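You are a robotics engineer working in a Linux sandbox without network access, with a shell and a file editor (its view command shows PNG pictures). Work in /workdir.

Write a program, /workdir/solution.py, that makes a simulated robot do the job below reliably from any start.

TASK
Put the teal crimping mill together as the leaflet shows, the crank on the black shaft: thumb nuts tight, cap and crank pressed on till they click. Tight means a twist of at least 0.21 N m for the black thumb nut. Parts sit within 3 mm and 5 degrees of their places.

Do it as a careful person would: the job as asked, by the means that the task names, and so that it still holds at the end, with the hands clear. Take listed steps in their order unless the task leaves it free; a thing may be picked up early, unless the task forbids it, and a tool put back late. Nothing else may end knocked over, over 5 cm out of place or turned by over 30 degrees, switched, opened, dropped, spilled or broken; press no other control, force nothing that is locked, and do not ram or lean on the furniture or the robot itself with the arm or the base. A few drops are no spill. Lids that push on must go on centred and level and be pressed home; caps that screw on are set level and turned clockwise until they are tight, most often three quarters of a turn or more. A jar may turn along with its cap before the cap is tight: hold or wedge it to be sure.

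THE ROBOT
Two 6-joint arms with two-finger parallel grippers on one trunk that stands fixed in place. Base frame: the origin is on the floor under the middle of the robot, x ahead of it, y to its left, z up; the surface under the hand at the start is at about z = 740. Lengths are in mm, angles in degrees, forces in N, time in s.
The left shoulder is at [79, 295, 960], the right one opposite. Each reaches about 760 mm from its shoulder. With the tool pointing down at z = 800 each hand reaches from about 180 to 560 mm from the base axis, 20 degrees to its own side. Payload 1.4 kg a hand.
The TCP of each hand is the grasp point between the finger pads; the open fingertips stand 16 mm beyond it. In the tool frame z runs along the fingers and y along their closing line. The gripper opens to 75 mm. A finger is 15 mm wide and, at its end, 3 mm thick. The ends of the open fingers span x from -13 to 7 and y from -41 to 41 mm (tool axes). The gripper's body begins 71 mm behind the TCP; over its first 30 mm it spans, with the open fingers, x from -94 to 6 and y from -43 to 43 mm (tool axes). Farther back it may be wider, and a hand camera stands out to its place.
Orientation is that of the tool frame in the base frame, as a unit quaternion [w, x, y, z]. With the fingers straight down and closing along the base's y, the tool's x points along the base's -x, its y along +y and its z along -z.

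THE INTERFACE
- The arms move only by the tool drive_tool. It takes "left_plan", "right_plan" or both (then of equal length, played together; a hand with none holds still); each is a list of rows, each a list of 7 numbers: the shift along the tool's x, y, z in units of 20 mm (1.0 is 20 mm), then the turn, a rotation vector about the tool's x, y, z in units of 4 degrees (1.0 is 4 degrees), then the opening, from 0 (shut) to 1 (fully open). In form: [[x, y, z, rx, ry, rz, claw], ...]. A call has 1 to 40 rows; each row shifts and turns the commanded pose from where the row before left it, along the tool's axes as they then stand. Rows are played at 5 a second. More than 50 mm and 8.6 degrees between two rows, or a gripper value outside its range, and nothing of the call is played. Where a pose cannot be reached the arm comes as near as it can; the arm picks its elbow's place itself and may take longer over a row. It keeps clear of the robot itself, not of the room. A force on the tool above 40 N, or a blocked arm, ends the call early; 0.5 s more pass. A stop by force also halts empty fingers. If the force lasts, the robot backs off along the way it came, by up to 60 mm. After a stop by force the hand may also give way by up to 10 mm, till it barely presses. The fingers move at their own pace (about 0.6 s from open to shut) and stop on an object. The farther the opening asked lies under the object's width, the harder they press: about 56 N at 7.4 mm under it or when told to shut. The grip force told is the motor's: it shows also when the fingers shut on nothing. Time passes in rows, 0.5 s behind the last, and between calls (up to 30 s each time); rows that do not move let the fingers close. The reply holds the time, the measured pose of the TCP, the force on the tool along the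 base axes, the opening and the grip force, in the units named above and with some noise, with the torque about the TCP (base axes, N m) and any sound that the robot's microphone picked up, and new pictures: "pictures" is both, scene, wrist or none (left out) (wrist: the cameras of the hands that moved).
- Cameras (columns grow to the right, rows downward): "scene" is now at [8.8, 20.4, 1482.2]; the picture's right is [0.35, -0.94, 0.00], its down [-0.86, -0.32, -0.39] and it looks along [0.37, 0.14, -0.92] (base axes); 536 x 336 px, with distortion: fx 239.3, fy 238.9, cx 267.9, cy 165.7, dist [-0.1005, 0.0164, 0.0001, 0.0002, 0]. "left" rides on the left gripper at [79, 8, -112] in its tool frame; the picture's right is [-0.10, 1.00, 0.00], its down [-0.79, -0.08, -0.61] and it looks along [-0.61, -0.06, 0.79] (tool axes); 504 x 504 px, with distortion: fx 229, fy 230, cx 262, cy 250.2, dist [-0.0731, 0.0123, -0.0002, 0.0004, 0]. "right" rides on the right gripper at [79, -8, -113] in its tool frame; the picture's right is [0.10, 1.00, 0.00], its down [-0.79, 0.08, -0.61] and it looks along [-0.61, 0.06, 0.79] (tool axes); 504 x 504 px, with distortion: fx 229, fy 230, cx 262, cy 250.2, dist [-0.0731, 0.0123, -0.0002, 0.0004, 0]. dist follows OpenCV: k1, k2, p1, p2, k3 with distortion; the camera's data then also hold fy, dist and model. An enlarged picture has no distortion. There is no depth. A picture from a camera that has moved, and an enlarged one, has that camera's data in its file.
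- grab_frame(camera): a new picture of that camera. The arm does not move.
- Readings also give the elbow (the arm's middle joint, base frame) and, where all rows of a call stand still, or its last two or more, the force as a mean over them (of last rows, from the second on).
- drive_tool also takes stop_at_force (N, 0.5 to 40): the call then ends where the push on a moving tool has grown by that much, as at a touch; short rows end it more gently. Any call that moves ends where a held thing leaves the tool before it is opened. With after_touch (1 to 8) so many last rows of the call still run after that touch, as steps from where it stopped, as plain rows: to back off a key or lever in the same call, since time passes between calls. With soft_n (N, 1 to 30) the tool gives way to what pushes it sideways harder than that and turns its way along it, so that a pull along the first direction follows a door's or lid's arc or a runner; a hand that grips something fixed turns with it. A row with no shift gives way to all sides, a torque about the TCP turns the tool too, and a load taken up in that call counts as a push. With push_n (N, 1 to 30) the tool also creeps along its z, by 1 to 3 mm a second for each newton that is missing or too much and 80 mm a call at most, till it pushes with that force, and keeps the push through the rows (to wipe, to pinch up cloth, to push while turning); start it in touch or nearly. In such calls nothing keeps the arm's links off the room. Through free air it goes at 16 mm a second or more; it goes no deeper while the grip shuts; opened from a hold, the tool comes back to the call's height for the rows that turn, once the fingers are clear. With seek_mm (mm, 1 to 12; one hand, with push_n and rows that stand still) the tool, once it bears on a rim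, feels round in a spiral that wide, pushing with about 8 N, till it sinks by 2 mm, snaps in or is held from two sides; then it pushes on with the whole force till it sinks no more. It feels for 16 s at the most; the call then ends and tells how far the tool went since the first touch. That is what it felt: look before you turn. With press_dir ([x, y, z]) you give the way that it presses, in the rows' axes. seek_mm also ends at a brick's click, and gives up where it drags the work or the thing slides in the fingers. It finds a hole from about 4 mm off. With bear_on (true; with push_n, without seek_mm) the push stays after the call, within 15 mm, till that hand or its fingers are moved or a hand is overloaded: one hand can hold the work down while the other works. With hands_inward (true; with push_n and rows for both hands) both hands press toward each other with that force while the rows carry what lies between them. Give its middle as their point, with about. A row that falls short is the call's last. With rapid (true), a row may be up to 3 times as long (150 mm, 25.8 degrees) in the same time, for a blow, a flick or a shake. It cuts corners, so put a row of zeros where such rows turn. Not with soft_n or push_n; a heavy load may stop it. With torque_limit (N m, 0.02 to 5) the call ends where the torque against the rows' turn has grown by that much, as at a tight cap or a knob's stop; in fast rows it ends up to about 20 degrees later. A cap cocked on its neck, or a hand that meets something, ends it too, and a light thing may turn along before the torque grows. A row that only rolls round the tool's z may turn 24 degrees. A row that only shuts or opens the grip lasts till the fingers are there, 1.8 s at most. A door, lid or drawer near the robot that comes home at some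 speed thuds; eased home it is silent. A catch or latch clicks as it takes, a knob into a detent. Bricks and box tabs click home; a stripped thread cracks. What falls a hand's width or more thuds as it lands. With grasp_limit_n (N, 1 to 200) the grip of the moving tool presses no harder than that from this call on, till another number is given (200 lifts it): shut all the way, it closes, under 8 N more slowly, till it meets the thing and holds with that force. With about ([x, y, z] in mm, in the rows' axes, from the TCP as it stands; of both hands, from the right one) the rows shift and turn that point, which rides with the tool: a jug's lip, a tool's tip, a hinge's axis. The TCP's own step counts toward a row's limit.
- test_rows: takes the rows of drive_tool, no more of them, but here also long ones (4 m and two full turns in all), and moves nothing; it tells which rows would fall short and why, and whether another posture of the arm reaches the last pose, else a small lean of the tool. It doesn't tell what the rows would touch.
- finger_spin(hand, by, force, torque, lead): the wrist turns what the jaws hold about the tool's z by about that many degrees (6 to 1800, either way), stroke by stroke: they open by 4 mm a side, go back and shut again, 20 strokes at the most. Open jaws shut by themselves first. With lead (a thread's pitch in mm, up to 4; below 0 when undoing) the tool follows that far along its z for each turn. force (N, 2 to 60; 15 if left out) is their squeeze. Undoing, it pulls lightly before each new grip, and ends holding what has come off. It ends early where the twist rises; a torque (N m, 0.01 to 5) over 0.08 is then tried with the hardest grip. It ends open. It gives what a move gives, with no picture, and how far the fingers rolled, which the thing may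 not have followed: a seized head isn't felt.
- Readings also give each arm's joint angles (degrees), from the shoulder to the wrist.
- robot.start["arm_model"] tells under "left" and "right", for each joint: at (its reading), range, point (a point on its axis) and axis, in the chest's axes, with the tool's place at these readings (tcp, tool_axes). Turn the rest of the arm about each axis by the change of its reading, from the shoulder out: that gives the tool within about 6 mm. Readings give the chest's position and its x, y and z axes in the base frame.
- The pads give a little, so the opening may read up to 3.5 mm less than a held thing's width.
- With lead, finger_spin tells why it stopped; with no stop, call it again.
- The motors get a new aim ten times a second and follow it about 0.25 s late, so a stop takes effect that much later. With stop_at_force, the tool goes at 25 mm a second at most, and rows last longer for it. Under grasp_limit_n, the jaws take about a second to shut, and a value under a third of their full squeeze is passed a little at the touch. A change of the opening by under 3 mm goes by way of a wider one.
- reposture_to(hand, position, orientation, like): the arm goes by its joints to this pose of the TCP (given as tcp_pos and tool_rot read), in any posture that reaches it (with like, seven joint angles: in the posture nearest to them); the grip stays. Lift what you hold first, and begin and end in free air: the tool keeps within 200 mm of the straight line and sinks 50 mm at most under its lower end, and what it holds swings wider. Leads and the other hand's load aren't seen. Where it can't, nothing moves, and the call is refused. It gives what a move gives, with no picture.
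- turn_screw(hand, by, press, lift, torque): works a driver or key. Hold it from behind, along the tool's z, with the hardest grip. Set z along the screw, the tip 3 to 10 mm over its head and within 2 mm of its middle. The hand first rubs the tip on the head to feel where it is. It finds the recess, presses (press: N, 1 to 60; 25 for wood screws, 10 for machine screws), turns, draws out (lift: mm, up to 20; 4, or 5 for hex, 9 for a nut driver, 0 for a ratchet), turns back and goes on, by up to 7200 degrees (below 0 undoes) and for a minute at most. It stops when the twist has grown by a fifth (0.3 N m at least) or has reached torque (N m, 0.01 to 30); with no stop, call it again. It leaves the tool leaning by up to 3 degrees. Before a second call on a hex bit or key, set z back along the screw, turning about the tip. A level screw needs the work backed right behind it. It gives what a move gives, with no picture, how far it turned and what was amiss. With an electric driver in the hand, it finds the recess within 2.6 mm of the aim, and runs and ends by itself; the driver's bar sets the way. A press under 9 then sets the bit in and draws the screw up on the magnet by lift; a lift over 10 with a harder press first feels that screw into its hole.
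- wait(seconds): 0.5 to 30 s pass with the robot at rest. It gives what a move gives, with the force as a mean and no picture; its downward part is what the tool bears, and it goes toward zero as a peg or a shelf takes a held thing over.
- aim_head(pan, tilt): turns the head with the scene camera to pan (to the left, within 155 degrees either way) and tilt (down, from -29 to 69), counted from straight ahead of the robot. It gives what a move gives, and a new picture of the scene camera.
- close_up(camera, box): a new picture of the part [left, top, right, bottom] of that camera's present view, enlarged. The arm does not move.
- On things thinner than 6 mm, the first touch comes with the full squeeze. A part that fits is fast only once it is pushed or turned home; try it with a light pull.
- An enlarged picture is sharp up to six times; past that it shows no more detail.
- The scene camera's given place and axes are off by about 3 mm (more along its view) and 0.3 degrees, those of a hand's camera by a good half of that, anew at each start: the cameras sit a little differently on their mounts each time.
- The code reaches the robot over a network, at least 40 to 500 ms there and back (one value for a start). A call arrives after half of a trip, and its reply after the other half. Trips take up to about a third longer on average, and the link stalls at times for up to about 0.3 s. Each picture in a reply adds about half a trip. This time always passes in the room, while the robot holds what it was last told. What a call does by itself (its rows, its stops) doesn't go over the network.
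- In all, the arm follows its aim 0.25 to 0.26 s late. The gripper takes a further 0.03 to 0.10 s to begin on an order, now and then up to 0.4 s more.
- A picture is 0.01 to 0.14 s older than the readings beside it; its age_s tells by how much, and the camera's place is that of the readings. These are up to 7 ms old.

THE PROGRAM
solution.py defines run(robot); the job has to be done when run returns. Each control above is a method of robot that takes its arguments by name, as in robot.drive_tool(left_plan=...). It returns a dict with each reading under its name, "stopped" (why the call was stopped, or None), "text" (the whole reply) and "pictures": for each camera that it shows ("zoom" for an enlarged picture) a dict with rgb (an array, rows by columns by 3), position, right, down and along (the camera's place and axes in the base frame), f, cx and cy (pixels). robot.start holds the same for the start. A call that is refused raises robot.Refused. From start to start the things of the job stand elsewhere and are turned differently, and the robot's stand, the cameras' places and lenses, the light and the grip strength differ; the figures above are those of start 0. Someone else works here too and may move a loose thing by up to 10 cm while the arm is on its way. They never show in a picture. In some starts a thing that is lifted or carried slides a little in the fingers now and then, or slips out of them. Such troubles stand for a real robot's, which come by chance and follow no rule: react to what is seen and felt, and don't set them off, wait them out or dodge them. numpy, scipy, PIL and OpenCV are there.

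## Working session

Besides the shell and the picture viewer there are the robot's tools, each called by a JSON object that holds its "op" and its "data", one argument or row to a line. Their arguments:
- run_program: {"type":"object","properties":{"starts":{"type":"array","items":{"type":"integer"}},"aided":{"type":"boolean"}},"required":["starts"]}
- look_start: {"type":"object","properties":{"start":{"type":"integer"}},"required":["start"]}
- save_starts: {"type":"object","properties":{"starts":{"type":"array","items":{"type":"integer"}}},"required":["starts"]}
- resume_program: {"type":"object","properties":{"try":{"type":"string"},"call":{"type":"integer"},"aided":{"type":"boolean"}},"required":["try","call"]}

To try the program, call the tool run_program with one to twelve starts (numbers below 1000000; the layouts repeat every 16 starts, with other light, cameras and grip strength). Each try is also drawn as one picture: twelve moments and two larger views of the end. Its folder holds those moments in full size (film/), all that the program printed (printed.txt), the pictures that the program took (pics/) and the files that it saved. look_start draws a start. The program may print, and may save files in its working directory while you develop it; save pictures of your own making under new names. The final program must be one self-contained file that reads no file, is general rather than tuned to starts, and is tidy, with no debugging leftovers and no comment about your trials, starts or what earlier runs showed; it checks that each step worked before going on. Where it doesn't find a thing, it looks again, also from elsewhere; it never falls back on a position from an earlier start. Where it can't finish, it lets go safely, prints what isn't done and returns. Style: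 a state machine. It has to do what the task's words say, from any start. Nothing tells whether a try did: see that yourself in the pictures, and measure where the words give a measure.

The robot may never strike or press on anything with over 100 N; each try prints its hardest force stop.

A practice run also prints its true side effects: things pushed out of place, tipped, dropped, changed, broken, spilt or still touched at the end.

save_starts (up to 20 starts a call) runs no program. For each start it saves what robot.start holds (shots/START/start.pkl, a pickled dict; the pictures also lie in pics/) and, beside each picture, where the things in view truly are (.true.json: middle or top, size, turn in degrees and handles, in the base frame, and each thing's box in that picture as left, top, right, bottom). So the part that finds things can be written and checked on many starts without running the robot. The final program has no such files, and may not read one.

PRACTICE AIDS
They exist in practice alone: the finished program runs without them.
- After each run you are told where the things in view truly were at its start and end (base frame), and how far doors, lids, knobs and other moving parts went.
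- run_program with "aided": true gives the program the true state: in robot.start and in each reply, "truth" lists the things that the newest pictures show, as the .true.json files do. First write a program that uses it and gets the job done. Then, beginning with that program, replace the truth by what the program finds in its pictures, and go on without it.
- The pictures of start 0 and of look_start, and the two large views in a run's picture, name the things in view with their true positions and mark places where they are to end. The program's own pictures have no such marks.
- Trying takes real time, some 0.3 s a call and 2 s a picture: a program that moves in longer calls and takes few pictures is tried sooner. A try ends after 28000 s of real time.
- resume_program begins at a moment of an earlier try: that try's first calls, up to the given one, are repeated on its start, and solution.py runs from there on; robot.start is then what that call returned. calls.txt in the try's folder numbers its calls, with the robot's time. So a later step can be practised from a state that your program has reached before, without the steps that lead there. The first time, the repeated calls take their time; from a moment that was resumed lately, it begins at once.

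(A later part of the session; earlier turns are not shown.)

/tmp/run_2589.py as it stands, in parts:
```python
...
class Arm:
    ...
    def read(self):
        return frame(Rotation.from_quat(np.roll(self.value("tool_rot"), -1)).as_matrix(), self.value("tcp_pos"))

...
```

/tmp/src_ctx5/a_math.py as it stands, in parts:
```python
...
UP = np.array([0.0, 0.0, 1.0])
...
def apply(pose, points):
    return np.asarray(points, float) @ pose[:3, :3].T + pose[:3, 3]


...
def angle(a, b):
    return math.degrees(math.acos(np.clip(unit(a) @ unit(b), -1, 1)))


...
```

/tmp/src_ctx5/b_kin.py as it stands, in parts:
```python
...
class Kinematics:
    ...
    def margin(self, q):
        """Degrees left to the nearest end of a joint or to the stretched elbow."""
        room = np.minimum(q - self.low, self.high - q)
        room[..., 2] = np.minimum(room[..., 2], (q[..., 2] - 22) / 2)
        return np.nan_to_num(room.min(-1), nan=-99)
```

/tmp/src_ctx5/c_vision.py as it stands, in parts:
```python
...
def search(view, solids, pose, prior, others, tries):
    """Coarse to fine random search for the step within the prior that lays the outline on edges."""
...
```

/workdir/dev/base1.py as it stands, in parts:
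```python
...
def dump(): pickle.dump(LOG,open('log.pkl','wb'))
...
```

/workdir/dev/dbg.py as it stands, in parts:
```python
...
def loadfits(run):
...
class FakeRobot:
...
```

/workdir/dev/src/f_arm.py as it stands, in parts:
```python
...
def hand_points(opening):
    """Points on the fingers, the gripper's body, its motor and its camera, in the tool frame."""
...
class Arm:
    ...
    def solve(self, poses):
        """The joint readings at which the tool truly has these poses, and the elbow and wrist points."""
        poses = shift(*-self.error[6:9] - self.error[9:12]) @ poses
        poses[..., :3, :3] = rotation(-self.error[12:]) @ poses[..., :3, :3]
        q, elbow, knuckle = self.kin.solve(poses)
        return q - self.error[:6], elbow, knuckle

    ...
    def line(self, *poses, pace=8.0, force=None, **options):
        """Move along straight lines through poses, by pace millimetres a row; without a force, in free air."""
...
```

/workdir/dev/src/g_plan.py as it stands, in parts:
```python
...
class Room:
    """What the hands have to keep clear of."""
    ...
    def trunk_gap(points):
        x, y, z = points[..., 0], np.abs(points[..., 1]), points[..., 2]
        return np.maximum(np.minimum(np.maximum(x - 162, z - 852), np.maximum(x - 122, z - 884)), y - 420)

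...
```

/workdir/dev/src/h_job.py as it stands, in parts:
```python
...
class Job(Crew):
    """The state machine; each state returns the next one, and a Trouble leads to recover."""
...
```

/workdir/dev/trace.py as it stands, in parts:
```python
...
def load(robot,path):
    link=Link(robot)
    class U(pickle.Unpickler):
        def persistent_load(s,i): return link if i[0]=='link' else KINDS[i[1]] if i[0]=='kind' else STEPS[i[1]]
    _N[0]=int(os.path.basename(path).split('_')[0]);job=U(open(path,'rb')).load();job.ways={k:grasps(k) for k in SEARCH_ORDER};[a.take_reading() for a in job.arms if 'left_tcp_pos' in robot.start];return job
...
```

```bash
cd /workdir; cat dev/dbg.py dev/trace.py dev/dbgmk.sh dev/mk.sh dev/ov.sh dev/tr.sh dev/r.sh; cat /tmp/exp.py; ls runs | tail -30
```

```text
import sys,pickle,json,glob,time
sys.path.insert(0,'/workdir/dev')
from mont import montage
np.set_printoptions(precision=2,suppress=True,linewidth=170)
def overlay(view,bodies,others=(),sc=1,crop=None):
    im=cv2.resize(np.clip(view.rgb[:,:,::-1],0,255).astype(np.uint8),None,fx=sc,fy=sc,interpolation=cv2.INTER_CUBIC);U=[]
    for i,(s,p) in enumerate(bodies):
        o=Outline(view,s,p,list(others))
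        for u in o.pixels: cv2.circle(im,tuple(np.int32(((u+.5)*sc-.5)*16)),20,[(255,0,255),(0,255,0),(255,255,0)][i%3],-1,cv2.LINE_AA,4);U.append((u+.5)*sc)
    if crop and U:
        U=np.array(U);c=(U.min(0)+U.max(0))/2;w=max(40,(U.max(0)-U.min(0)).max()/2*1.25)
        im=cv2.warpAffine(im,np.array([[crop/2/w,0,crop/2-c[0]*crop/2/w],[0,crop/2/w,crop/2-c[1]*crop/2/w]]),(crop,crop),flags=cv2.INTER_CUBIC)
    return im
def rpose(r,h):
    q=r[h+'_tool_rot'];return frame(Rotation.from_quat([*q[1:],q[0]]).as_matrix(),r[h+'_tcp_pos'])
def loadpic(path):
    import cam;return cam.load(path)
def loadfits(run):
    out=[]
    with open(run+'/fits.pkl','rb') as f:
        while True:
            try: out.append(pickle.load(f))
            except EOFError: break
    metas=[(p,json.load(open(p))) for p in sorted(glob.glob(run+'/pics/*.json')) if 'true' not in p]
    for e in out:
        for v in e['views']:
            v['path']=min(metas,key=lambda m:abs(m[1]['f']-v['f'])+abs(m[1]['cx']-v['c'][0])+np.abs(m[1]['position']-v['read'][:3,3]).sum())[0]
    return out
def fitviews(e):
    vs=[]
    for v in e['views']:
        w=View(loadpic(v['path']));w.pose=v['pose'].copy();w.screens=[(hand_screens(v['width']),v['tool'])] if v['tool'] is not None else [];vs.append(w)
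    return vs
exec(open('/workdir/dev/shapefit2.py').read())
def rawview(t,tool=None,width=55):
    rgb,focal,centre,dist,pose=t
    v=View(dict(rgb=rgb,f=focal[0],fy=focal[1],cx=centre[0]+.5,cy=centre[1]+.5,dist=dist,right=pose[:3,0],down=pose[:3,1],along=pose[:3,2],position=pose[:3,3]))
    if tool is not None: v.screens=[(hand_screens(width),tool)]
    return v
def say(*a): pass
class FakeRobot:
    def __init__(s,n): s.start=pickle.load(open(f'/workdir/shots/{n%16}/start.pkl','rb'))
KINDS=[MILL,*SEARCH_ORDER]
def loadjob(run,st):
    link=Link(FakeRobot(int(run.split('start')[1])))
    class U(pickle.Unpickler):
        def persistent_load(s,i): return link if i[0]=='link' else KINDS[i[1]] if i[0]=='kind' else STEPS[i[1]]
        def find_class(s,m,n): return globals()[n] if m=='dbgmod' else super().find_class(m,n)
    job=U(open(f'/workdir/runs/{run}/st/{st}.pkl','rb')).load();job.ways={k:grasps(k) for k in SEARCH_ORDER}
    Arm.angles=property(lambda s:s.kin.solve(s.read)[0]);return job

# ---- development tracing
import pickle,os,time,sys,traceback
np.set_printoptions(precision=1,suppress=True,linewidth=200)
_T=open('trace.txt','w') if os.getcwd()!='/workdir' else sys.stdout
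_N=[0,0];_J=[None];_R=[]
def say(*a):
    print(*a,file=_T,flush=True)
def _overlay(view,solids,pose,others,name):
    im=np.clip(view.rgb[:,:,::-1],0,255).astype(np.uint8).copy()
    for u in Outline(view,solids,pose,list(others)).pixels: cv2.circle(im,tuple(np.int32(u*16)),14,(255,0,255),-1,cv2.LINE_AA,4)
    os.makedirs('ov',exist_ok=True);cv2.imwrite(f'ov/{name}.jpg',im)
_align=align
def align(views,solids,pose,prior,others=(),tries=1200):
    fit=_align(views,solids,pose,prior,others,tries)
    if views[0].size[0]<600:
        who=sys._getframe(1).f_code.co_name;who=sys._getframe(2).f_code.co_name if who[0]=='<' else who;_N[1]+=1
        say(f'    {_N[0]:03d}_{_N[1]} {who} sup {fit.support:.2f} n{fit.count} d',difference(fit.pose,pose))
        _overlay(views[0],solids,fit.pose,others,f'{_N[0]:03d}_{_N[1]}_{who}')
        J=_J[0];m=J.move if J else None
        with open('fits.pkl','ab') as f: pickle.dump(dict(id=f'{_N[0]:03d}_{_N[1]}',who=who,kind=next((k.name for k in KINDS if k.solids is solids),'mill'),pose=pose,fit=fit.pose,prior=prior,support=fit.support,
            views=[dict(f=v.focal[0],c=v.centre+.5,pose=v.pose.copy(),tool=v.screens[0][1].copy() if v.screens else None,width=getattr(v,'width',None),read=getattr(v,'read',None)) for v in views],done=len(J.done) if J else 0,mill=J.room.mill.pose if J else None,truth=list(_R)),f)
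    return fit
_attach=Arm.attach
def _tattach(self,view):
    view.width=self.width
    if not hasattr(view,'read'): view.read=view.pose.copy()
    return _attach(self,view)
Arm.attach=_tattach
_call=Link.call
def _tcall(self,control,**kw):
    J=_J[0];r=_call(self,control,**kw);_N[0]+=1;_N[1]=0
    if control not in('close_up','grab_frame'):
        t=[l for l in r['text'].split('\n') if l and not l.startswith(('left_','right_','chest','head','t:','pictures','truth')) and 'joints allow' not in l]
        h='left' if 'left_plan' in kw or kw.get('hand')=='left' else 'right'
        o={k:(np.round(v,2).tolist() if k!='hand' else v) for k,v in kw.items() if not k.endswith('_plan')}
        if h+'_width' in r: say(f'  {_N[0]:03d} {control[:6]} {h[0]} n{len(kw.get(h+"_plan",[]))}',o or '','F',np.array(r[h+'_wrist_force']),'w',r[h+'_width'],*t)
    if 'truth' in r and r['truth']: _R[:]=r['truth']['things'] if isinstance(r['truth'],dict) else r['truth']
    return r
Link.call=_tcall
def _traced(self,state):
    name=state.__name__;_J[0]=self;m=self.move
    save(self,name);say(f'{name} [{_N[0]}] t={self.link.reading["t"]:.0f}',self.todo[0].name if self.todo else '')
    if name=='plan' and len(self.done)>=STOP: return None
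    try: r=state()
    except Trouble as e: say('  !!',e);raise
    m=self.move
    if name=='plan' and m: say('   ',round(m.cost,1),m.arm.name,'final' if m.final else 'stage','lean',round(angle(m.way.pose[:3,2],-UP)),'w',m.way.width,'from',m.part.pose[:3,3],'to',m.target[:3,3],round(heading(m.target[:2,0])))
    elif m and m.part.pose is not None and self.todo:
        p=m.arm.pose@m.arm.grip if m.arm.part else m.part.pose
        say('    = off target',difference(p,levelled(m.part.kind,p,m.target)),*(('grip',difference(m.arm.grip,levelled(m.part.kind,m.arm.grip,inverse(m.way.pose)))) if m.arm.part else ()))
        near=[t for t in _R if m.part.kind.name in t['name']]
        if near and name!='carry':
            t=min(near,key=lambda t:np.linalg.norm(t['centre']-apply(p,m.part.kind.middle)));say('    truth',t['centre'],'tilt',t['tilt'],'yaw',t['yaw'],'z',t['foot_top_z'],'believed',apply(p,m.part.kind.middle))
    return r
KINDS=[MILL,*SEARCH_ORDER]
class _P(pickle.Pickler):
    def persistent_id(s,o):
        if isinstance(o,Link): return ('link',0)
        if isinstance(o,Kind): return ('kind',KINDS.index(o))
        if isinstance(o,Step): return ('step',STEPS.index(o))
        if isinstance(o,(Job,Arm,Room,Part,Move,Grasp)): return None
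sys.modules.setdefault('dbgmod',type(sys)('dbgmod'))
for _c in list(globals().values()):
    if isinstance(_c,type) and _c.__module__==__name__: _c.__module__='dbgmod';setattr(sys.modules['dbgmod'],_c.__name__,_c)
def save(job,name):
    os.makedirs('st',exist_ok=True)
    with open(f'st/{_N[0]}_{name}.pkl','wb') as f: _P(f).dump(job)
def load(robot,path):
    link=Link(robot)
    class U(pickle.Unpickler):
        def persistent_load(s,i): return link if i[0]=='link' else KINDS[i[1]] if i[0]=='kind' else STEPS[i[1]]
    _N[0]=int(os.path.basename(path).split('_')[0]);job=U(open(path,'rb')).load();job.ways={k:grasps(k) for k in SEARCH_ORDER};[a.take_reading() for a in job.arms if 'left_tcp_pos' in robot.start];return job
def run(robot):
    try:
        if RESUME:
            job=load(robot,RESUME);name=os.path.basename(RESUME)[:-4].split('_',1)[1]
            if 'experiment' in globals(): experiment(job)
            else: job.run(getattr(job,name))
        else:
            job=Job(robot);_J[0]=job
            if 'setup' in globals() and setup(job): return
            job.run()
    except Exception: say(traceback.format_exc()[-900:]);print('crashed')
#!/bin/bash
# usage: [STOP=n] dbgmk.sh [state-pickle] [experiment.py]  -> traced solution.py
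cd /workdir; python - "$@" <<'P'
import sys,re,glob,os
src=''.join(open(f).read() for f in sorted(glob.glob('dev/src/*.py')))
assert src.count('state = state()')==1
src=src.replace('state = state()','state = _traced(self, state)')
res=repr('/workdir/'+sys.argv[1]) if len(sys.argv)>1 and sys.argv[1]!='-' else None
open('solution.py','w').write(src+f'\nRESUME={res}\nSTOP={os.environ.get("STOP",99)}\n'+(open(sys.argv[2]).read() if len(sys.argv)>2 else '')+open('dev/trace.py').read())
P
python -m py_compile solution.py
#!/bin/bash
# build solution.py from the sources plus the given extra files
cd /workdir; cat dev/src/*.py "$@" > solution.py; python -c "import solution"
#!/bin/bash
# overview of a run: plans, troubles, call numbers and times
cd /workdir; for d in "$@"; do echo "== $d"; awk '/^plan/{printf "\n%s %s %s %s:",$2,$3,$4,$5} /^ +[0-9.]+ (left|right) (final|stage)/{printf " %s %s %s l%s |",$1,$2,$3,$5} /^(approach|insert|release|screw|tighten|press|swing|put_down|recover|survey|revisit) /{gsub(/[][]/,"",$2);printf " %s%s",substr($1,1,3),$2} /^  !!/{printf " <%s>",substr($0,6,60)} /height/{printf " h%s",$2} /^[A-Za-z.]*Error/{printf " %s",$0}' runs/$d/trace.txt; echo; done
#!/bin/bash
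# show the trace of the last (or given) run from a pattern on; V=1 shows drive calls too
cd /workdir; d=${2:-$(ls -d runs/* | tail -1)}; echo $d
sed -n "/${1:-.}/,\$p" $d/trace.txt | sed -E 's/ +/ /g; s/\[ /[/g; s/ \]/]/g; s/drive_ //; s/sight_//; s/-0\. /0 /g; s/-0\.\]/0]/g; s/([0-9])\.( |\])/\1\2/g' | cut -c1-${W:-220} | ( [ -n "$V" ] && cat || grep -vE '^ [0-9]+ [lr] n[0-9]+ F \[[^]]*\] w [0-9.]+$' )
#!/bin/bash
# run a test script with all sources and debug helpers in front
cd /workdir; cat dev/src/*.py dev/dbg.py "$1" > /tmp/run_$$.py; shift; python /tmp/run_$$.py "$@"
def setup(job):
    global TWIST
    n=int(os.getcwd().split('start')[-1])
    if n==16:
        job.swing_aside();rng=np.random.default_rng(0);D=[]
        while len(D)<500:
            arm=job.arms[len(D)%2];side=arm.kin.side
            x,y,yaw,lean=rng.uniform(120,260),side*rng.uniform(-150,450),rng.uniform(-180,180),rng.choice([0,0,12,25,45,60,-12,-25])
            P=np.array([tool_pose((x,y,z),yaw,lean) for z in np.linspace(945,750,40)])
            if (arm.kin.margin(arm.kin.solve(P)[0])>4).mean()<.8: continue
            r=job.link.robot.test_rows(**{arm.name+'_plan':arm.rows(P)})
            D.append(dict(arm=arm.name,P=P,text=r['text'],aim=arm.aim,opening=arm.opening))
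            if len(D)==250:
                for a in job.arms: a.set_opening(25)
        pickle.dump(D,open('guard.pkl','wb'));return True
    if n==17: job.todo=[STEPS[4],STEPS[5]];TWIST=1.3
    else: job.todo=[s for s in STEPS if s.kind is not NUT]
009_start5
009_start6
009_start7
009_start8
009_start9
010_start0
011_start1
012_start1
013_start1
014_start1
015_start1
016_start1
017_start1
018_start1
019_start1
020_start1
021_start1
022_start1
023_start1
024_start1
025_start1
026_start1
027_start1
028_start0
028_start1
029_start16
029_start17
029_start18
029_start20
029_start22
```

View /workdir/start0/pics/000_scene.png

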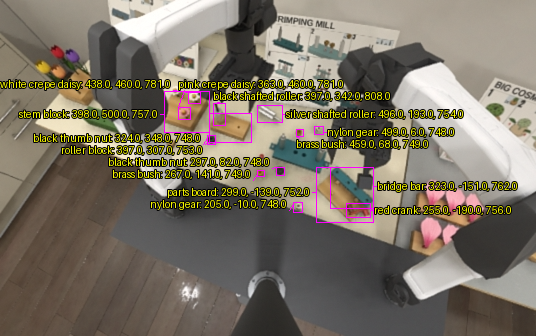

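```bash
cd /workdir; cat > /tmp/g1.py <<'E'
D=pickle.load(open('runs/029_start16/guard.pkl','rb'))
import collections,re
print(collections.Counter(re.sub(r'[-0-9.]+','#',d['text'])[:200] for d in D).most_common(12))
for d in D[:4]: print(d['text'])
E
dev/r.sh /tmp/g1.py
```

```text
[('every row is in reach', 91), ("right hand would fall short: row #, #, #, #, #, #, #, #, #, #, #, #, #, #, #, #, #, #, #, #, #, #, #, #, # (row #: the arm would meet the robot's body; short by # mm and # degrees; no clear posture re", 70), ("left hand would fall short: row #, #, #, #, #, #, #, #, #, #, #, #, #, #, #, #, #, #, #, #, #, #, #, #, # (row #: the arm would meet the robot's body; short by # mm and # degrees; no clear posture rea", 56), ("left hand would fall short: row #, #, #, #, #, #, #, #, #, #, #, #, #, #, #, #, #, #, #, #, #, #, #, #, #, #, #, #, #, #, #, #, #, #, #, #, #, #, #, # (row #: the arm would meet the robot's body; shor", 22), ("right hand would fall short: row #, #, #, #, #, #, #, #, #, #, #, #, #, #, #, #, #, #, #, #, #, #, #, #, #, #, #, #, #, #, #, #, #, #, #, #, #, #, #, # (row #: the arm would meet the robot's body; sho", 17), ("left hand would fall short: row # (row #: the arm would meet the robot's body; short by # mm and # degrees; no clear posture reaches the last pose from here; it does with the tool turned by [#, #, #] ", 14), ("right hand would fall short: row # (row #: the arm would meet the robot's body; short by # mm and # degrees; no clear posture reaches the last pose from here; it does with the tool turned by [#, #, #]", 13), ("right hand would fall short: row #, #, #, #, #, #, #, #, #, #, #, #, #, #, #, #, #, #, # (row #: the arm would meet the robot's body; short by # mm and # degrees; no clear posture reaches the last pos", 13), ("left hand would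 fall short: row #, #, #, #, #, #, #, #, #, #, #, #, #, #, #, #, #, #, # (row #: the arm would meet the robot's body; short by # mm and # degrees; no clear posture reaches the last pose", 11), ("left hand would fall short: row #, #, #, #, #, #, #, #, #, #, #, #, #, #, #, #, #, #, #, # (row #: the arm would meet the robot's body; short by # mm and # degrees; no clear posture reaches the last p", 10), ("right hand would fall short: row #, #, #, #, #, #, #, #, #, #, #, #, #, #, #, #, #, # (row #: the arm would meet the robot's body; short by # mm and # degrees; no clear posture reaches the last pose f", 9), ("left hand would fall short: row #, #, #, #, #, #, #, #, #, #, #, #, #, #, #, # (row #: the arm would meet the robot's body; short by # mm and # degrees; no clear posture reaches the last pose from her", 8)]
left hand would fall short: row 23, 24, 25, 26, 27, 28, 29, 30, 31, 32, 33, 34, 35, 36, 37, 38, 39, 40 (row 23: the arm would meet the robot's body; short by 8.0 mm and 0.0 degrees; no clear posture reaches the last pose from here)
every row is in reach
left hand would fall short: row 1, 2, 3, 4, 5, 6, 7, 8, 9, 10, 11, 12, 13, 14, 15, 16, 17, 18, 19, 20, 21, 22, 23, 24, 25, 26, 27, 28, 29, 30, 31, 32, 33, 34, 35, 36, 37, 38, 39, 40 (row 1: the arm would meet the robot's body; short by 61.0 mm and 12.0 degrees; no clear posture reaches the last pose from here)
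right hand would fall short: row 14, 15, 16, 17, 18, 19, 20, 21, 22, 23, 24, 25, 26, 27, 28, 29, 30, 31, 32, 33, 34, 35, 36, 37, 38, 39, 40 (row 14: the arm would meet the robot's body; short by 6.0 mm and 0.0 degrees; no clear posture reaches the last pose from here)
```

```bash
cd /workdir; cat > /tmp/g2.py <<'E'
import re
import matplotlib; matplotlib.use('Agg'); import matplotlib.pyplot as plt
D=pickle.load(open('runs/029_start16/guard.pkl','rb'))
job=Job(FakeRobot(0)); A={a.name:a for a in job.arms}
ok=[];edge=[]
for d in D:
    m=re.search(r"\(row (\d+): ([^;]*);.*?short by ([0-9.]+)",d['text'])
    k=40 if not m else int(m.group(1))-1
    body=bool(m and 'body' in m.group(2))
    pts=hand_points(d['opening'])
    if k>0:
        for P in d['P'][:k:3]: ok.append(apply(P,pts))
        ok.append(apply(d['P'][k-1],pts))
        if body: edge.append((d,k,float(m.group(3))))
print(len(edge))
ok=np.vstack(ok)
fig,ax=plt.subplots(1,3,figsize=(18,8))
for a,(lo,hi) in zip(ax,((0,100),(100,250),(250,520))):
    s=ok[(np.abs(ok[:,1])>lo)&(np.abs(ok[:,1])<hi)]
    a.plot(s[:,0],s[:,2],',');a.set_xlim(0,260);a.set_ylim(730,1050);a.set_title(f'{lo}-{hi}');a.grid()
plt.savefig('/tmp/g.png',dpi=70)
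pickle.dump(edge,open('/tmp/edge.pkl','wb'))
E
dev/r.sh /tmp/g2.py
```

```text
Traceback (most recent call last):
  File "/tmp/run_2604.py", line 1960, in <module>
    import matplotlib; matplotlib.use('Agg'); import matplotlib.pyplot as plt
    ^^^^^^^^^^^^^^^^^
ModuleNotFoundError: No module named 'matplotlib'
```

```bash
cd /workdir; python - <<'E'
s=open('/tmp/g2.py').read()
s=s.replace("import matplotlib; matplotlib.use('Agg'); import matplotlib.pyplot as plt\n","")
i=s.index('fig,ax');j=s.index('pickle.dump(edge')
s=s[:i]+'''ims=[]
for lo,hi in ((0,60),(60,130),(130,250),(250,520)):
    im=np.full((660,300,3),255,np.uint8)
    s=ok[(np.abs(ok[:,1])>lo)&(np.abs(ok[:,1])<hi)&(ok[:,0]<230)&(ok[:,0]>80)&(ok[:,2]<1060)&(ok[:,2]>731)]
    for x in range(80,230,20): cv2.line(im,((x-80)*2,0),((x-80)*2,660),(200,200,200));cv2.putText(im,str(x),((x-80)*2,12),0,.35,(0,0,255))
    for z in range(740,1060,20): cv2.line(im,(0,(1060-z)*2),(300,(1060-z)*2),(200,200,200));cv2.putText(im,str(z),(0,(1060-z)*2),0,.35,(0,0,255))
    im[((1060-s[:,2])*2).astype(int),((s[:,0]-80)*2).astype(int)]=0
    ims.append(im)
cv2.imwrite('/tmp/g.png',np.hstack(ims))
'''+s[j:]
open('/tmp/g2.py','w').write(s)
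E
dev/r.sh /tmp/g2.py
```

```text
340
```

View /tmp/g.png

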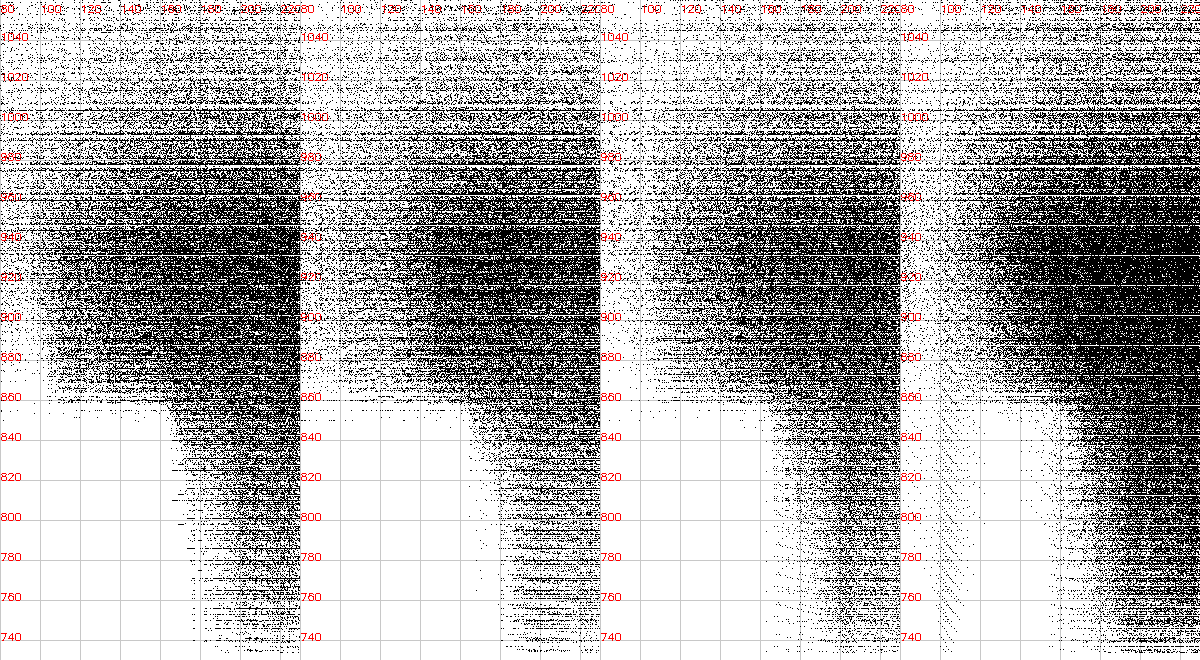

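```bash
cd /workdir; cat > /tmp/g3.py <<'E'
import re
D=pickle.load(open('runs/029_start16/guard.pkl','rb'))
job=Job(FakeRobot(0)); A={a.name:a for a in job.arms}
rows=[]
for d in D:
    m=re.search(r"\(row (\d+): ([^;]*);.*?short by ([0-9.]+)",d['text'])
    k=40 if not m else int(m.group(1))-1
    if m and 'body' in m.group(2) and k>0:
        P=d['P'][k];pts=hand_points(d['opening']);W=apply(P,pts)
        g=Room.trunk_gap(W);i=g.argmin()
        box=np.hypot(np.maximum(W[:,0]-150,0),np.maximum(W[:,2]-845,0));j=box.argmin()
        q,el,kn=A[d['arm']].kin.solve(P)
        rows.append((box[j],g[i],*pts[j],*W[j],float(m.group(3)),d['opening'],*kn,angle(P[:3,2],-UP)))
rows=np.array(rows);rows=rows[np.argsort(rows[:,0])]
print(np.percentile(rows[:,0],[0,5,25,50,75,90,95,100]))
print(rows[::12]);print(rows[-25:])
E
dev/r.sh /tmp/g3.py
```

```text
[ 0.    1.33  8.66 10.   15.26 17.15 44.13 83.76]
[[   0.    -26.22   93.    -21.   -100.     97.45 -121.14  844.95    6.     25.    134.97 -125.13 1056.65   45.  ]
 [   0.     -7.54   93.     21.   -100.    149.38    1.68  844.46    7.     75.1   150.5   -52.71 1033.42   60.  ]
 [   1.63    1.45    6.     62.6   -60.    151.63  444.26  817.44    6.     75.2   209.53  441.83 1004.52   12.  ]
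 [   4.46  -34.54   93.    -21.   -100.     75.74   16.04  849.46    6.     75.1    67.11  -19.38 1047.17   60.  ]
 [   5.     -4.4    65.    -21.   -100.    140.24  181.87  850.      4.     25.    240.71  134.79  990.25    0.  ]
 [   5.    -13.52   65.    -21.   -100.    144.38 -418.43  850.      4.     25.    246.91 -375.96  990.3     0.  ]
 [   5.     -5.8    65.      0.   -100.    144.63  411.65  850.      5.     25.    236.29  470.53  990.25    0.  ]
 [   8.66   -4.82    6.5   -12.5    15.    129.86 -442.84  853.66    6.     25.     97.76 -447.74 1113.15   25.  ]
 [   8.7     7.94    6.5    15.5    15.    150.82 -433.3   853.66    5.     25.    132.08 -464.13 1113.26   25.  ]
 [   8.87    1.87   -6.    -12.5    15.    138.05  408.92  853.87    8.     25.    240.06  340.57 1074.1    25.  ]
 [   8.98    1.98    6.5   -12.5    15.    135.41  392.72  853.98    7.     25.    141.96  397.37 1115.18   12.  ]
 [   9.08   -6.76   -6.     37.55   15.    146.88   29.56  854.08    7.     75.1    80.83   83.17 1097.49   12.  ]
 [   9.8    -9.05    6.5    12.5    15.    149.47   25.82  854.8     4.     25.     87.89  -95.43 1076.3    45.  ]
 [  10.    -17.6    -6.    -37.55   15.    117.49  -11.84  855.      5.     75.1   165.51   11.41 1110.3     0.  ]
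 [  10.      3.     -6.    -37.6    15.    148.96  296.16  855.      7.     75.2   196.52  320.54 1110.25    0.  ]
 [  10.43    1.56    6.5    15.5    15.    153.59   58.91  854.8     5.     25.    135.76  -83.93 1071.38   45.  ]
 [  11.26    3.      6.5    40.6    15.    155.19  367.69  855.      6.     75.2   217.4   385.58 1110.25    0.  ]
 [  12.32    1.98    6.5   -40.6    15.    158.44  335.15  853.98    8.     75.2   175.97  363.64 1115.1    12.  ]
 [  13.47    2.23  -47.     50.59  -25.    159.81   38.44  854.23    5.     75.1   194.83   92.87 1065.66   12.  ]
 [  13.95    3.    -35.75   45.99  -15.    159.72  409.54  855.      8.     75.2   197.34  437.2  1080.25    0.  ]
 [  14.42    0.76  -84.33   59.6   -48.    143.7   382.99  859.42    4.     75.2   199.82  407.74 1057.48   12.  ]
 [  15.25   -1.35  -18.13   42.53    2.    155.36  398.67  859.27    5.     75.2   102.35  448.68 1092.46   12.  ]
 [  15.57    2.6     6.5    25.54  -25.    165.57  215.01  840.      5.     25.    219.95  199.57 1055.25    0.  ]
 [  15.99    3.28   -6.     40.55   15.    161.03 -188.95  856.58    4.     75.1   194.96 -178.25 1115.61   12.  ]
 [  16.33  -22.67   93.    -21.   -100.     92.99   67.2   861.33    5.     25.    171.89   53.54 1047.86   25.  ]
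 [  16.84    4.15  -47.    -25.54  -25.    157.64 -352.38  860.      4.     25.    182.38 -359.09 1075.3     0.  ]
 [  18.86    6.48    6.5   -17.43    2.    168.86  180.14  843.      8.     25.    222.24  180.29 1085.25    0.  ]
 [  53.98   22.48    6.5   -37.6    15.    148.32  169.99  898.98    7.     75.2   174.09  194.11 1159.18   12.  ]
 [  80.     41.     -6.    -37.6    15.    125.17  350.13  925.      5.     75.2   175.66  332.6  1180.25    0.  ]]
[[  27.47   17.08    6.5   -15.5    15.    156.55 -365.44  871.68    6.     25.    259.29 -371.67 1110.94   12.  ]
 [  28.66   17.85    6.5   -12.5    15.    133.7  -455.45  873.66    7.     25.    105.86 -400.2  1127.54   25.  ]
 [  28.98  -10.02    6.5   -37.55   15.     84.41 -402.24  873.98    6.     75.1   114.89 -404.69 1134.63   12.  ]
 [  34.02   18.1     6.5   -40.55   15.    151.73 -321.79  878.98    3.     75.1   183.42 -351.45 1140.8    12.  ]
 [  34.65   18.38    6.5    15.5    15.    172.11 -283.    871.68    8.     25.    275.85 -282.33 1110.92   12.  ]
 [  40.58   33.      6.5   -40.55   15.    156.82 -403.88  885.      4.     75.1   214.33 -374.22 1140.3     0.  ]
 [  43.05   28.     -6.    -40.55   15.    175.06 -284.24  880.      5.     75.1   190.19 -337.64 1135.3     0.  ]
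 [  43.87   13.7    -6.     37.6    15.    141.35  298.9   888.87    4.     75.2   224.72  411.06 1107.03   25.  ]
 [  49.08   18.77   -6.    -37.55   15.    145.44 -325.97  894.08    5.     75.1   180.23 -411.01 1136.96   12.  ]
 [  53.98   22.48    6.5   -37.6    15.    148.32  169.99  898.98    7.     75.2   174.09  194.11 1159.18   12.  ]
 [  53.98   21.58    6.5    40.6    15.    149.73  307.65  898.98    4.     75.2   182.16  339.16 1160.68   12.  ]
 [  54.08   16.38   -6.     37.55   15.    144.79 -218.72  899.08    3.     75.1   242.48 -215.39 1140.91   12.  ]
 [  55.     21.24    0.25  -12.5    15.    149.52 -296.32  900.      5.     25.    187.14 -322.7  1155.3     0.  ]
 [  58.04   37.     -6.    -15.5    15.    168.53 -276.02  900.      3.     25.    166.17 -316.95 1155.3     0.  ]
 [  61.74   36.66    6.5   -40.55   15.    193.65 -444.19  888.66    6.     75.1   156.14 -376.5  1141.9    25.  ]
 [  65.     26.     -6.    -12.5    15.    136.1  -373.    910.      4.     25.    165.88 -399.67 1165.3     0.  ]
 [  68.56   49.75    6.5   -15.5    15.    171.81 -313.84  910.      8.     25.    222.57 -299.34 1165.3     0.  ]
 [  68.98   29.98    6.5    37.6    15.    141.22  409.88  913.98    7.     75.2   166.56  386.91 1174.23   12.  ]
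 [  74.08   35.08   -6.    -37.6    15.    137.69  329.44  919.08    3.     75.2   194.13  260.13 1162.16   12.  ]
 [  75.     36.     -6.    -12.5    15.    145.45  375.45  920.      7.     25.    152.01  414.87 1175.25    0.  ]
 [  78.98   39.98    6.5   -12.5    15.    115.03  360.79  923.98    4.     25.    130.72  360.93 1185.74   12.  ]
 [  80.     41.     -6.    -37.6    15.    125.17  350.13  925.      5.     75.2   175.66  332.6  1180.25    0.  ]
 [  80.     41.     -6.    -37.6    15.    126.21  345.36  925.      4.     75.2   178.96  336.81 1180.25    0.  ]
 [  80.76   41.      6.5   -15.5    15.    161.03 -320.36  925.      6.     25.    212.1  -306.99 1180.3     0.  ]
 [  83.76   52.77    6.5   -15.5    15.    177.91  283.3   923.98    5.     25.    178.6   295.44 1184.24   12.  ]]
```

```bash
cd /workdir; cat > /tmp/g4.py <<'E'
import re
D=pickle.load(open('runs/029_start16/guard.pkl','rb'))
job=Job(FakeRobot(0)); A={a.name:a for a in job.arms}
bad=[];ok=[]
def feat(d,k):
    P=d['P'][k];pts=hand_points(d['opening']);W=apply(P,pts);a=A[d['arm']]
    box=np.hypot(np.maximum(W[:,0]-150,0),np.maximum(W[:,2]-845,0))
    q,el,kn=a.kin.solve(P)
    r=np.linalg.norm(W[:,:2]-a.kin.base[:2],axis=1)
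    cyl=np.hypot(r,np.maximum(W[:,2]-1000,0));j=cyl.argmin()
    o=A['left' if d['arm']=='right' else 'right']
    return (box.min(),cyl[j],*pts[j],W[j,2],*q,a.kin.margin(q))
for d in D:
    m=re.search(r"\(row (\d+): ([^;]*);.*?short by ([0-9.]+)",d['text'])
    k=40 if not m else int(m.group(1))-1
    if m and 'body' in m.group(2): bad.append((*feat(d,k),k))
    for i in range(0,k): ok.append(feat(d,i))
bad=np.array(bad);ok=np.array(ok)
b=bad[bad[:,0]>19];print(len(b),len(bad));b=b[np.argsort(b[:,1])]
print(b[::2])
print('ok',np.percentile(ok[:,1],[0,.1,1,2,5,10]))
E
dev/r.sh /tmp/g4.py; python - <<'E'
import json,glob
for s in range(16):
    t=json.load(open(glob.glob(f'/workdir/shots/{s}/pics/*scene*.true.json')[0]));t=t['things'] if isinstance(t,dict) else t
    print(s,[(x['name'][:12],[int(v) for v in x['centre'][:2]]) for x in t if x['centre'][0]<235 or abs(x['centre'][1])>330 or x['centre'][0]>520])
E
```

```text
68 381
[[  83.76   23.99   93.    -21.   -100.   1018.48    2.2   -35.49  137.11   66.74   87.05  -14.04   21.26    1.  ]
 [  83.98   28.79   -8.29   62.6   -60.   1005.41   26.35  -43.04  138.16   82.63  101.79   79.11    5.37    0.  ]
 [  85.     30.37   -8.29   62.6   -60.   1005.    -19.77  -41.1   138.84   82.26   90.     71.33    5.74    0.  ]
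 [  68.98   32.86   93.     21.   -100.   1008.48  -39.18  -30.59  137.28   61.63   92.78   13.22   26.37    3.  ]
 [  83.98   35.55   93.      0.   -100.   1023.48   43.26  -32.21  134.62   65.59   90.15    0.69   22.41    0.  ]
 [  83.98   35.94   -8.29   62.6   -60.   1005.41   14.68  -41.06  137.57   82.45  101.96   85.03    5.55    0.  ]
 [  85.     36.26  -22.57   62.6   -60.   1005.    -55.85  -39.95  138.48   81.48   90.     74.76    6.52    0.  ]
 [  83.87   37.11    6.5   -40.6    15.    934.15   51.15  -17.16  136.23   83.3   101.45  -25.75    4.7     0.  ]
 [  80.76   42.86   93.      0.   -100.   1040.     -2.63  -26.9   134.07   72.83   90.     -0.32   15.17    1.  ]
 [  83.87   44.39  -22.57   43.    -60.    989.84   22.59  -32.84  144.15   83.87  110.1   -51.7     4.13    0.  ]
 [  83.66   45.06  -36.86  -62.55  -60.   1014.95   -2.29  -34.22  135.9    87.48  113.37  112.1     0.52    0.  ]
 [  83.66   46.17  -22.57   62.6   -60.   1008.92   11.2   -34.77  136.05   86.1   113.95  107.71    1.9     0.  ]
 [  27.47   47.52   93.     21.   -100.   1002.15  -19.77   -7.58  137.35   62.08   91.87   -8.84   25.92   12.  ]
 [  28.98   48.43   93.    -21.   -100.    968.48  -62.29  -34.74  148.13   56.34   96.23   30.93   26.87   11.  ]
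 [  83.87   49.29    6.    -62.55  -60.   1001.91  -72.54  -19.62  137.4    80.42   72.57   42.32    7.58    0.  ]
 [  54.08   49.84   93.      0.   -100.   1032.15   24.86  -12.96  134.32   70.65   89.93    0.31   17.35    6.  ]
 [  83.87   51.6     6.5   -15.5    15.    934.15   19.43  -15.7   135.35   83.84   98.82  -19.43    4.16    0.  ]
 [  34.65   52.91   93.     21.   -100.   1002.15    4.68   -6.46  136.4    62.02   91.06   -4.98   25.98   12.  ]
 [  83.98   53.65    6.    -62.55  -60.   1002.44   12.22  -36.3   135.95   77.86  101.74   77.9    10.14    0.  ]
 [  83.98   55.04    6.    -62.6   -60.   1002.44   36.05  -38.94  137.05   73.89   81.02  -48.03   14.11    0.  ]
 [  80.     55.5    -8.29  -62.6   -60.   1000.    -17.18  -34.    137.41   76.58   90.    -71.14   11.42    1.  ]
 [  74.08   56.7    -8.29  -62.6   -60.    991.97   16.54  -29.69  139.61   75.46  100.74  -63.18   12.54    2.  ]
 [  58.04   60.61  -79.71  -43.    -60.    975.     -9.06  -38.52  144.81   73.71   90.    106.32   11.68    6.  ]
 [  20.98   61.49   93.    -21.   -100.    982.15  -16.42   -1.84  137.38   56.35   91.62   -7.65   31.65   16.  ]
 [  85.09   63.68    6.     62.6   -60.    983.18   71.2   -27.82  137.93   83.75  133.26  109.8     4.25    0.  ]
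 [  69.46   64.65    6.     62.6   -60.    969.8    11.68  -28.79  145.29   83.66  147.82  113.44    4.34    0.  ]
 [  43.87   66.59    6.5    59.6   -48.    951.25  -33.97  -10.24  140.53   68.82   73.56   39.25   19.18    8.  ]
 [  34.02   69.54  -36.86  -62.55  -60.    961.35  -22.61  -30.54  144.91   66.69  101.95   95.15   21.31   10.  ]
 [  83.98   78.81   93.    -21.   -100.   1023.48   68.06  -23.87  130.29   63.06   95.82   28.64   24.94    0.  ]
 [  69.46   88.27    6.     43.   -101.    990.3   108.73  -27.51  143.9    74.39  149.4   102.47   13.61    0.  ]
 [  69.46  118.89    6.    -43.   -101.    990.3    74.95  -26.68  143.25   57.65  149.83   83.32   28.17    0.  ]
 [  69.46  154.45   93.     21.   -130.    929.46   64.97  -27.24  150.51    3.36  123.09   22.1    24.49    0.  ]
 [  85.    189.79  -79.71  -62.6   -60.   1005.     86.19   -3.27  115.74   67.53   90.    -97.15   20.47    0.  ]
 [  69.46  210.87   93.    -21.   -130.    929.46   78.8   -11.97  141.     -2.36  123.15   22.16   34.      0.  ]]
ok [28.02 41.2  54.5  61.9  74.98 89.22]
0 [('nylon gear', [205, -10]), ('black shafte', [397, 342]), ('black thumb ', [324, 348]), ('pink crepe d', [363, 460]), ('white crepe ', [438, 460]), ('stem block', [398, 500])]
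1 [('brass bush', [375, 348]), ('brass bush', [593, 41]), ('black shafte', [523, 290]), ('bridge bar', [546, -179]), ('roller block', [538, 258]), ('pink crepe d', [463, 460]), ('large petal', [354, -410]), ('name plate', [348, 515])]
2 [('silver shaft', [588, 321]), ('black shafte', [522, 219]), ('bridge bar', [521, -262]), ('black thumb ', [549, -9]), ('name plate', [348, 465]), ('slotted bloc', [348, 465]), ('pink crepe d', [463, 410]), ('dry foam blo', [353, 685]), ('stem block', [498, 450])]
3 [('silver shaft', [531, -86]), ('nylon gear', [578, -200]), ('black thumb ', [589, 19]), ('red crank', [290, -362]), ('large petal', [304, -510]), ('large petal', [434, -510]), ('pink crepe d', [413, 360])]
4 [('black shafte', [535, 270]), ('large petal', [304, -460]), ('large petal', [434, -460]), ('large petal', [304, -530]), ('large petal', [434, -530])]
5 [('brass bush', [563, 157]), ('nylon gear', [615, 91]), ('brass bush', [579, 404]), ('black thumb ', [574, -48]), ('large petal', [354, -360]), ('large petal', [354, -430]), ('large petal', [484, -360])]
6 [('brass bush', [188, 243]), ('nylon gear', [211, -269]), ('large petal', [254, -510]), ('large petal', [254, -580]), ('large petal', [384, -510]), ('large petal', [384, -580])]
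7 [('black thumb ', [206, -7]), ('pink crepe d', [363, 410]), ('large petal', [254, -460]), ('large petal', [384, -460])]
8 [('brass bush', [527, 40]), ('black thumb ', [543, 200]), ('pink crepe d', [413, 410]), ('name plate', [298, 465]), ('white crepe ', [488, 410])]
9 [('nylon gear', [231, -308]), ('brass bush', [231, 231]), ('black thumb ', [538, 129]), ('black thumb ', [228, 131]), ('pink crepe d', [363, 360]), ('white crepe ', [438, 360]), ('name plate', [248, 415])]
10 [('brass bush', [590, 104]), ('bridge bar', [565, -243]), ('black thumb ', [586, -107]), ('parts board', [538, -242]), ('large petal', [354, -460]), ('large petal', [484, -460]), ('pink crepe d', [463, 410])]
11 [('brass bush', [586, 352]), ('black thumb ', [551, 293]), ('red shaft ca', [554, 33]), ('red crank', [532, -36]), ('name plate', [298, 515]), ('slotted bloc', [298, 515]), ('pink crepe d', [413, 460]), ('stem block', [448, 500]), ('white crepe ', [488, 460])]
12 [('nylon gear', [220, 60]), ('brass bush', [206, 284]), ('nylon gear', [217, -39]), ('large petal', [254, -410]), ('large petal', [384, -410]), ('pink crepe d', [363, 460])]
13 [('silver shaft', [555, -37]), ('black shafte', [560, 147]), ('bridge bar', [479, -349]), ('black thumb ', [575, -202]), ('red shaft ca', [569, -88]), ('red crank', [386, -382]), ('parts board', [452, -353]), ('roller block', [550, 114]), ('name plate', [348, 365]), ('large petal', [354, -560])]
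14 [('black thumb ', [594, 221]), ('pink crepe d', [363, 360]), ('white crepe ', [438, 360]), ('name plate', [248, 415])]
15 [('silver shaft', [549, 30]), ('black thumb ', [523, 116]), ('red shaft ca', [543, -188]), ('large petal', [304, -460]), ('large petal', [304, -530]), ('large petal', [304, -600]), ('large petal', [434, -460]), ('petal drying', [273, -565])]
```

```bash
cd /workdir; cat > /tmp/v1.py <<'E'
import collections
for run in ('028_start0','028_start1','029_start17','029_start18','029_start20','029_start22'):
    F=loadfits('runs/'+run);pickle.dump(F,open(f'/tmp/fits_{run}.pkl','wb'))
    g=collections.defaultdict(list)
    for e in F: g[e['who'],e['kind']].append(e['support'])
    print(run,len(F),len(F[-1]['truth']))
    for k,v in g.items(): print('   ',k,len(v),np.percentile(v,[0,25,50,100]))
E
dev/r.sh /tmp/v1.py; dev/ov.sh 028_start0 028_start1 029_start18 029_start20 029_start22 | cut -c1-900
```

```text
028_start0 140 16
    ('fit_fingers', 'mill') 2 [0.87 0.88 0.89 0.92]
    ('sight_mill', 'mill') 43 [0.49 0.75 0.79 0.87]
    ('sight_part', 'brass bush') 3 [0.61 0.62 0.63 0.65]
    ('sight_grip', 'brass bush') 26 [0.67 0.75 0.76 0.84]
    ('sight_part', 'silver shafted roller') 2 [0.82 0.84 0.87 0.93]
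    ('sight_grip', 'silver shafted roller') 8 [0.79 0.85 0.87 0.91]
    ('sight_part', 'black shafted roller') 1 [0.9 0.9 0.9 0.9]
    ('sight_grip', 'black shafted roller') 10 [0.87 0.9  0.91 0.94]
    ('sight_part', 'bridge bar') 1 [0.95 0.95 0.95 0.95]
    ('sight_grip', 'bridge bar') 12 [0.77 0.81 0.82 0.9 ]
    ('sight_part', 'thumb nut') 2 [0.98 0.99 0.99 1.  ]
    ('sight_grip', 'thumb nut') 16 [0.93 0.94 0.94 0.99]
    ('sight_part', 'gear') 4 [0.91 0.92 0.92 0.93]
    ('sight_grip', 'gear') 10 [0.66 0.85 0.86 0.92]
028_start1 94 16
    ('fit_fingers', 'mill') 1 [0.89 0.89 0.89 0.89]
    ('sight_mill', 'mill') 30 [0.66 0.77 0.79 0.87]
    ('sight_part', 'brass bush') 3 [0.6  0.63 0.65 0.69]
    ('sight_grip', 'brass bush') 60 [0.73 0.77 0.8  0.85]
029_start17 108 16
    ('fit_fingers', 'mill') 2 [0.9  0.91 0.92 0.94]
    ('sight_mill', 'mill') 56 [0.57 0.66 0.69 0.88]
    ('sight_part', 'bridge bar') 2 [0.81 0.82 0.82 0.83]
    ('sight_grip', 'bridge bar') 8 [0.66 0.67 0.67 0.75]
    ('sight_mounted', 'bridge bar') 1 [0.69 0.69 0.69 0.69]
    ('sight_part', 'thumb nut') 1 [0.97 0.97 0.97 0.97]
    ('sight_grip', 'thumb nut') 8 [0.93 0.94 0.96 0.99]
    ('sight_mounted', 'thumb nut') 30 [0.84 0.92 0.93 0.97]
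029_start18 240 16
    ('fit_fingers', 'mill') 2 [0.87 0.88 0.9  0.93]
    ('sight_mill', 'mill') 83 [0.37 0.71 0.74 0.86]
    ('sight_part', 'brass bush') 5 [0.37 0.53 0.6  0.6 ]
    ('sight_grip', 'brass bush') 16 [0.65 0.69 0.71 0.82]
    ('sight_mounted', 'brass bush') 2 [0.63 0.65 0.67 0.71]
    ('sight_part', 'silver shafted roller') 16 [0.64 0.71 0.79 0.92]
    ('sight_grip', 'silver shafted roller') 16 [0.75 0.81 0.83 0.9 ]
    ('sight_mounted', 'silver shafted roller') 1 [0.9 0.9 0.9 0.9]
    ('sight_part', 'black shafted roller') 2 [0.85 0.85 0.86 0.86]
    ('sight_grip', 'black shafted roller') 10 [0.84 0.87 0.87 0.9 ]
    ('sight_mounted', 'black shafted roller') 1 [0.85 0.85 0.85 0.85]
    ('sight_part', 'bridge bar') 1 [0.98 0.98 0.98 0.98]
    ('sight_grip', 'bridge bar') 8 [0.86 0.87 0.88 0.93]
    ('sight_mounted', 'bridge bar') 1 [0.9 0.9 0.9 0.9]
    ('sight_part', 'gear') 4 [0.83 0.86 0.89 0.91]
    ('sight_grip', 'gear') 22 [0.32 0.43 0.82 0.98]
    ('sight_mounted', 'gear') 2 [0.79 0.8  0.82 0.85]
    ('sight_part', 'shaft cap') 4 [0.62 0.62 0.63 0.64]
    ('sight_grip', 'shaft cap') 22 [0.23 0.35 0.38 0.61]
    ('sight_mounted', 'shaft cap') 22 [0.45 0.55 0.57 0.64]
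029_start20 42 16
    ('fit_fingers', 'mill') 2 [0.89 0.9  0.91 0.93]
    ('sight_mill', 'mill') 8 [0.66 0.71 0.72 0.84]
    ('sight_part', 'brass bush') 11 [0.2  0.27 0.32 0.73]
    ('sight_grip', 'brass bush') 10 [0.07 0.63 0.65 0.77]
    ('sight_mounted', 'brass bush') 1 [0.61 0.61 0.61 0.61]
    ('best_fit', 'brass bush') 10 [0.28 0.3  0.36 0.76]
029_start22 168 16
    ('fit_fingers', 'mill') 2 [0.85 0.85 0.86 0.87]
    ('sight_mill', 'mill') 53 [0.34 0.68 0.74 0.83]
    ('sight_part', 'brass bush') 8 [0.6  0.64 0.68 0.74]
    ('sight_grip', 'brass bush') 104 [0.04 0.77 0.79 0.87]
    ('sight_mounted', 'brass bush') 1 [0.73 0.73 0.73 0.73]
== 028_start0
 sur0
[8] t=6 brass bush: app13 ins29 rel40
[43] t=75 brass bush: app49 ins60 rel101
[104] t=170 silver shafted: app104 ins117 rel128
[131] t=220 black shafted: app131 ins145 rel157
[160] t=262 bridge bar: app160 ins172 rel193
[196] t=318 thumb nut: app196 ins208 rel216 scr219 tig278
[299] t=593 thumb nut: app299 ins311 rel318 scr321 tig381
[400] t=864 gear (left): app400 ins412 rel426
[429] t=906 gear (right): app429 <the fingers missed the gear>
== 028_start1
 sur0
[8] t=5 brass bush: app14 ins28 rel39
[42] t=74 brass bush: app42 ins53 <the brass bush does not go into its place>
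== 029_start18
 sur1
[8] t=5 brass bush: 0.9 left final l0 | app13 ins26 rel37 h-0.3
[42] t=74 brass bush: 2.4 right final l44 | app49 <the brass bush is not where it was> rec51 sur51
[60] t=114 brass bush: 2.7 left final l32 | app60 ins75 rel86 h-0.3
[91] t=172 silver shafted: 8.5 left stage l115 | app91 <the left hand was stopped: stopped in row 1 (left hand): the> rec108 sur108
[117] t=209 silver shafted: 9.2 left stage l115 | app117 put128
[135] t=261 silver shafted: 1.6 left final l60 | app135 ins150 <the left hand's camera does not make out the mill> rec153 put155
[162] t=313 silver shafted: 1.7 left final l68 | app162 <the left hand's camera does not make out the mill> rec173 put175
[182] t=353 silver shafted: 1.7 left final l60 | app182 ins194 rel206 h-0.2
[211] t=393 black shafted: 0.1 left final l22 | app211 ins229 rel241 h-1.5
[246] t=440 bridge bar: 2.7 right final l32 | app246 ins259 rel273 h0.1
[278] t=498 gear (left): 0.1 left final l22 | app278 <the gear is not seen in the fingers> rec295 put297
[303] t=550 gear (left): 0.3 left final l32 | app303
[305] t=554 gear (left): 0.3 left final l32 | app305 ins316 rel328 h0.2
[333] t=590 gear (right): 0.2 right final l12 | app333 ins347 rel359 h0.8
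[364] t=642 shaft cap: 0.6 left final l22 | app364 ins382 <the shaft cap is not seen in the fingers> rec385 put387
[394] t=697 shaft cap: 0.8 left final l32 | app394 ins406 <the shaft cap is not seen in the fingers> rec416 put418
[425] t=744 shaft cap: 0.9 left final l12 | app425 ins439 rel447 h-1.5 pre463 h0.3 h0.6 pre486 h0.1 h0.1 pre509 h0.5 h0.6 pre530 h-0.1 h0.1 pre552 h0.4 h0.5 pre575 h0.5 h0.6 pre600 h0.9 h0.8 pre624 h0.7 h0.7 pre646 h0.9 h0.7 pre671 h0.7 h0.6 pre693 h0.1
== 029_start20
 sur1
[8] t=6 brass bush: 0.9 right final l0 | app13 ins27 rel38 h-0.2
[43] t=83 brass bush: 1.3 right final l22 | app43 <the brass bush is not seen in the fingers> rec51 <the right hand was stopped: stopped in row 1 (right hand): t> rec52 sur53
[61] t=110 brass bush: 2.7 right final l22 | app61
[63] t=134 brass bush: <no hand can take the brass bush from where it lies> rec63 sur63
[71] t=145 brass bush: <no hand can take the brass bush from where it lies> rec71 sur71
[78] t=168 brass bush: <no hand can take the brass bush from where it lies> rec78 sur78
[85] t=196 brass bush: 2.7 left final l44 | app90
[92] t=232 brass bush: <no hand can take the brass bush from where it lies> rec92 sur92
[101] t=247 brass bush: <no hand can take the brass bush from where it lies> rec101 sur101
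[108] t=269 brass bush: <no hand can take the brass bush from where it lies>
== 029_start22
 sur1
[8] t=5 brass bush: 0.8 left final l0 | app13 ins28 rel39 h-0.6
[44] t=82 brass bush: 6.2 left stage l25 | app44 put53
[59] t=114 brass bush: 1.3 right final l22 | app65 ins80 <the brass bush does not go into its place> rec210 put212
[219] t=369 brass bush: 2.0 right final l22 | app219 ins230 <the brass bush does not go into its place> rec360 put362
[370] t=609 brass bush: 2.4 right final l44 | app370 <the right hand's camera does not make out the mill> rec384 put386
[394] t=658 brass bush: 2.7 left final l32 | app394 <the right hand was stopped: out of reach> rec395 sur395
[402] t=667 brass bush: 2.7 right final l22 | app402 <the right hand was stopped: out of reach> rec403 sur403
[410] t=687 brass bush: 3.1 right final l44 | app410 <the right hand was stopped: out of reach> rec411 sur411
[418] t=708 brass bush: 3.4 left final l32 | app418 <the left hand was stopped: stopped in row 1 (left hand): the>
```

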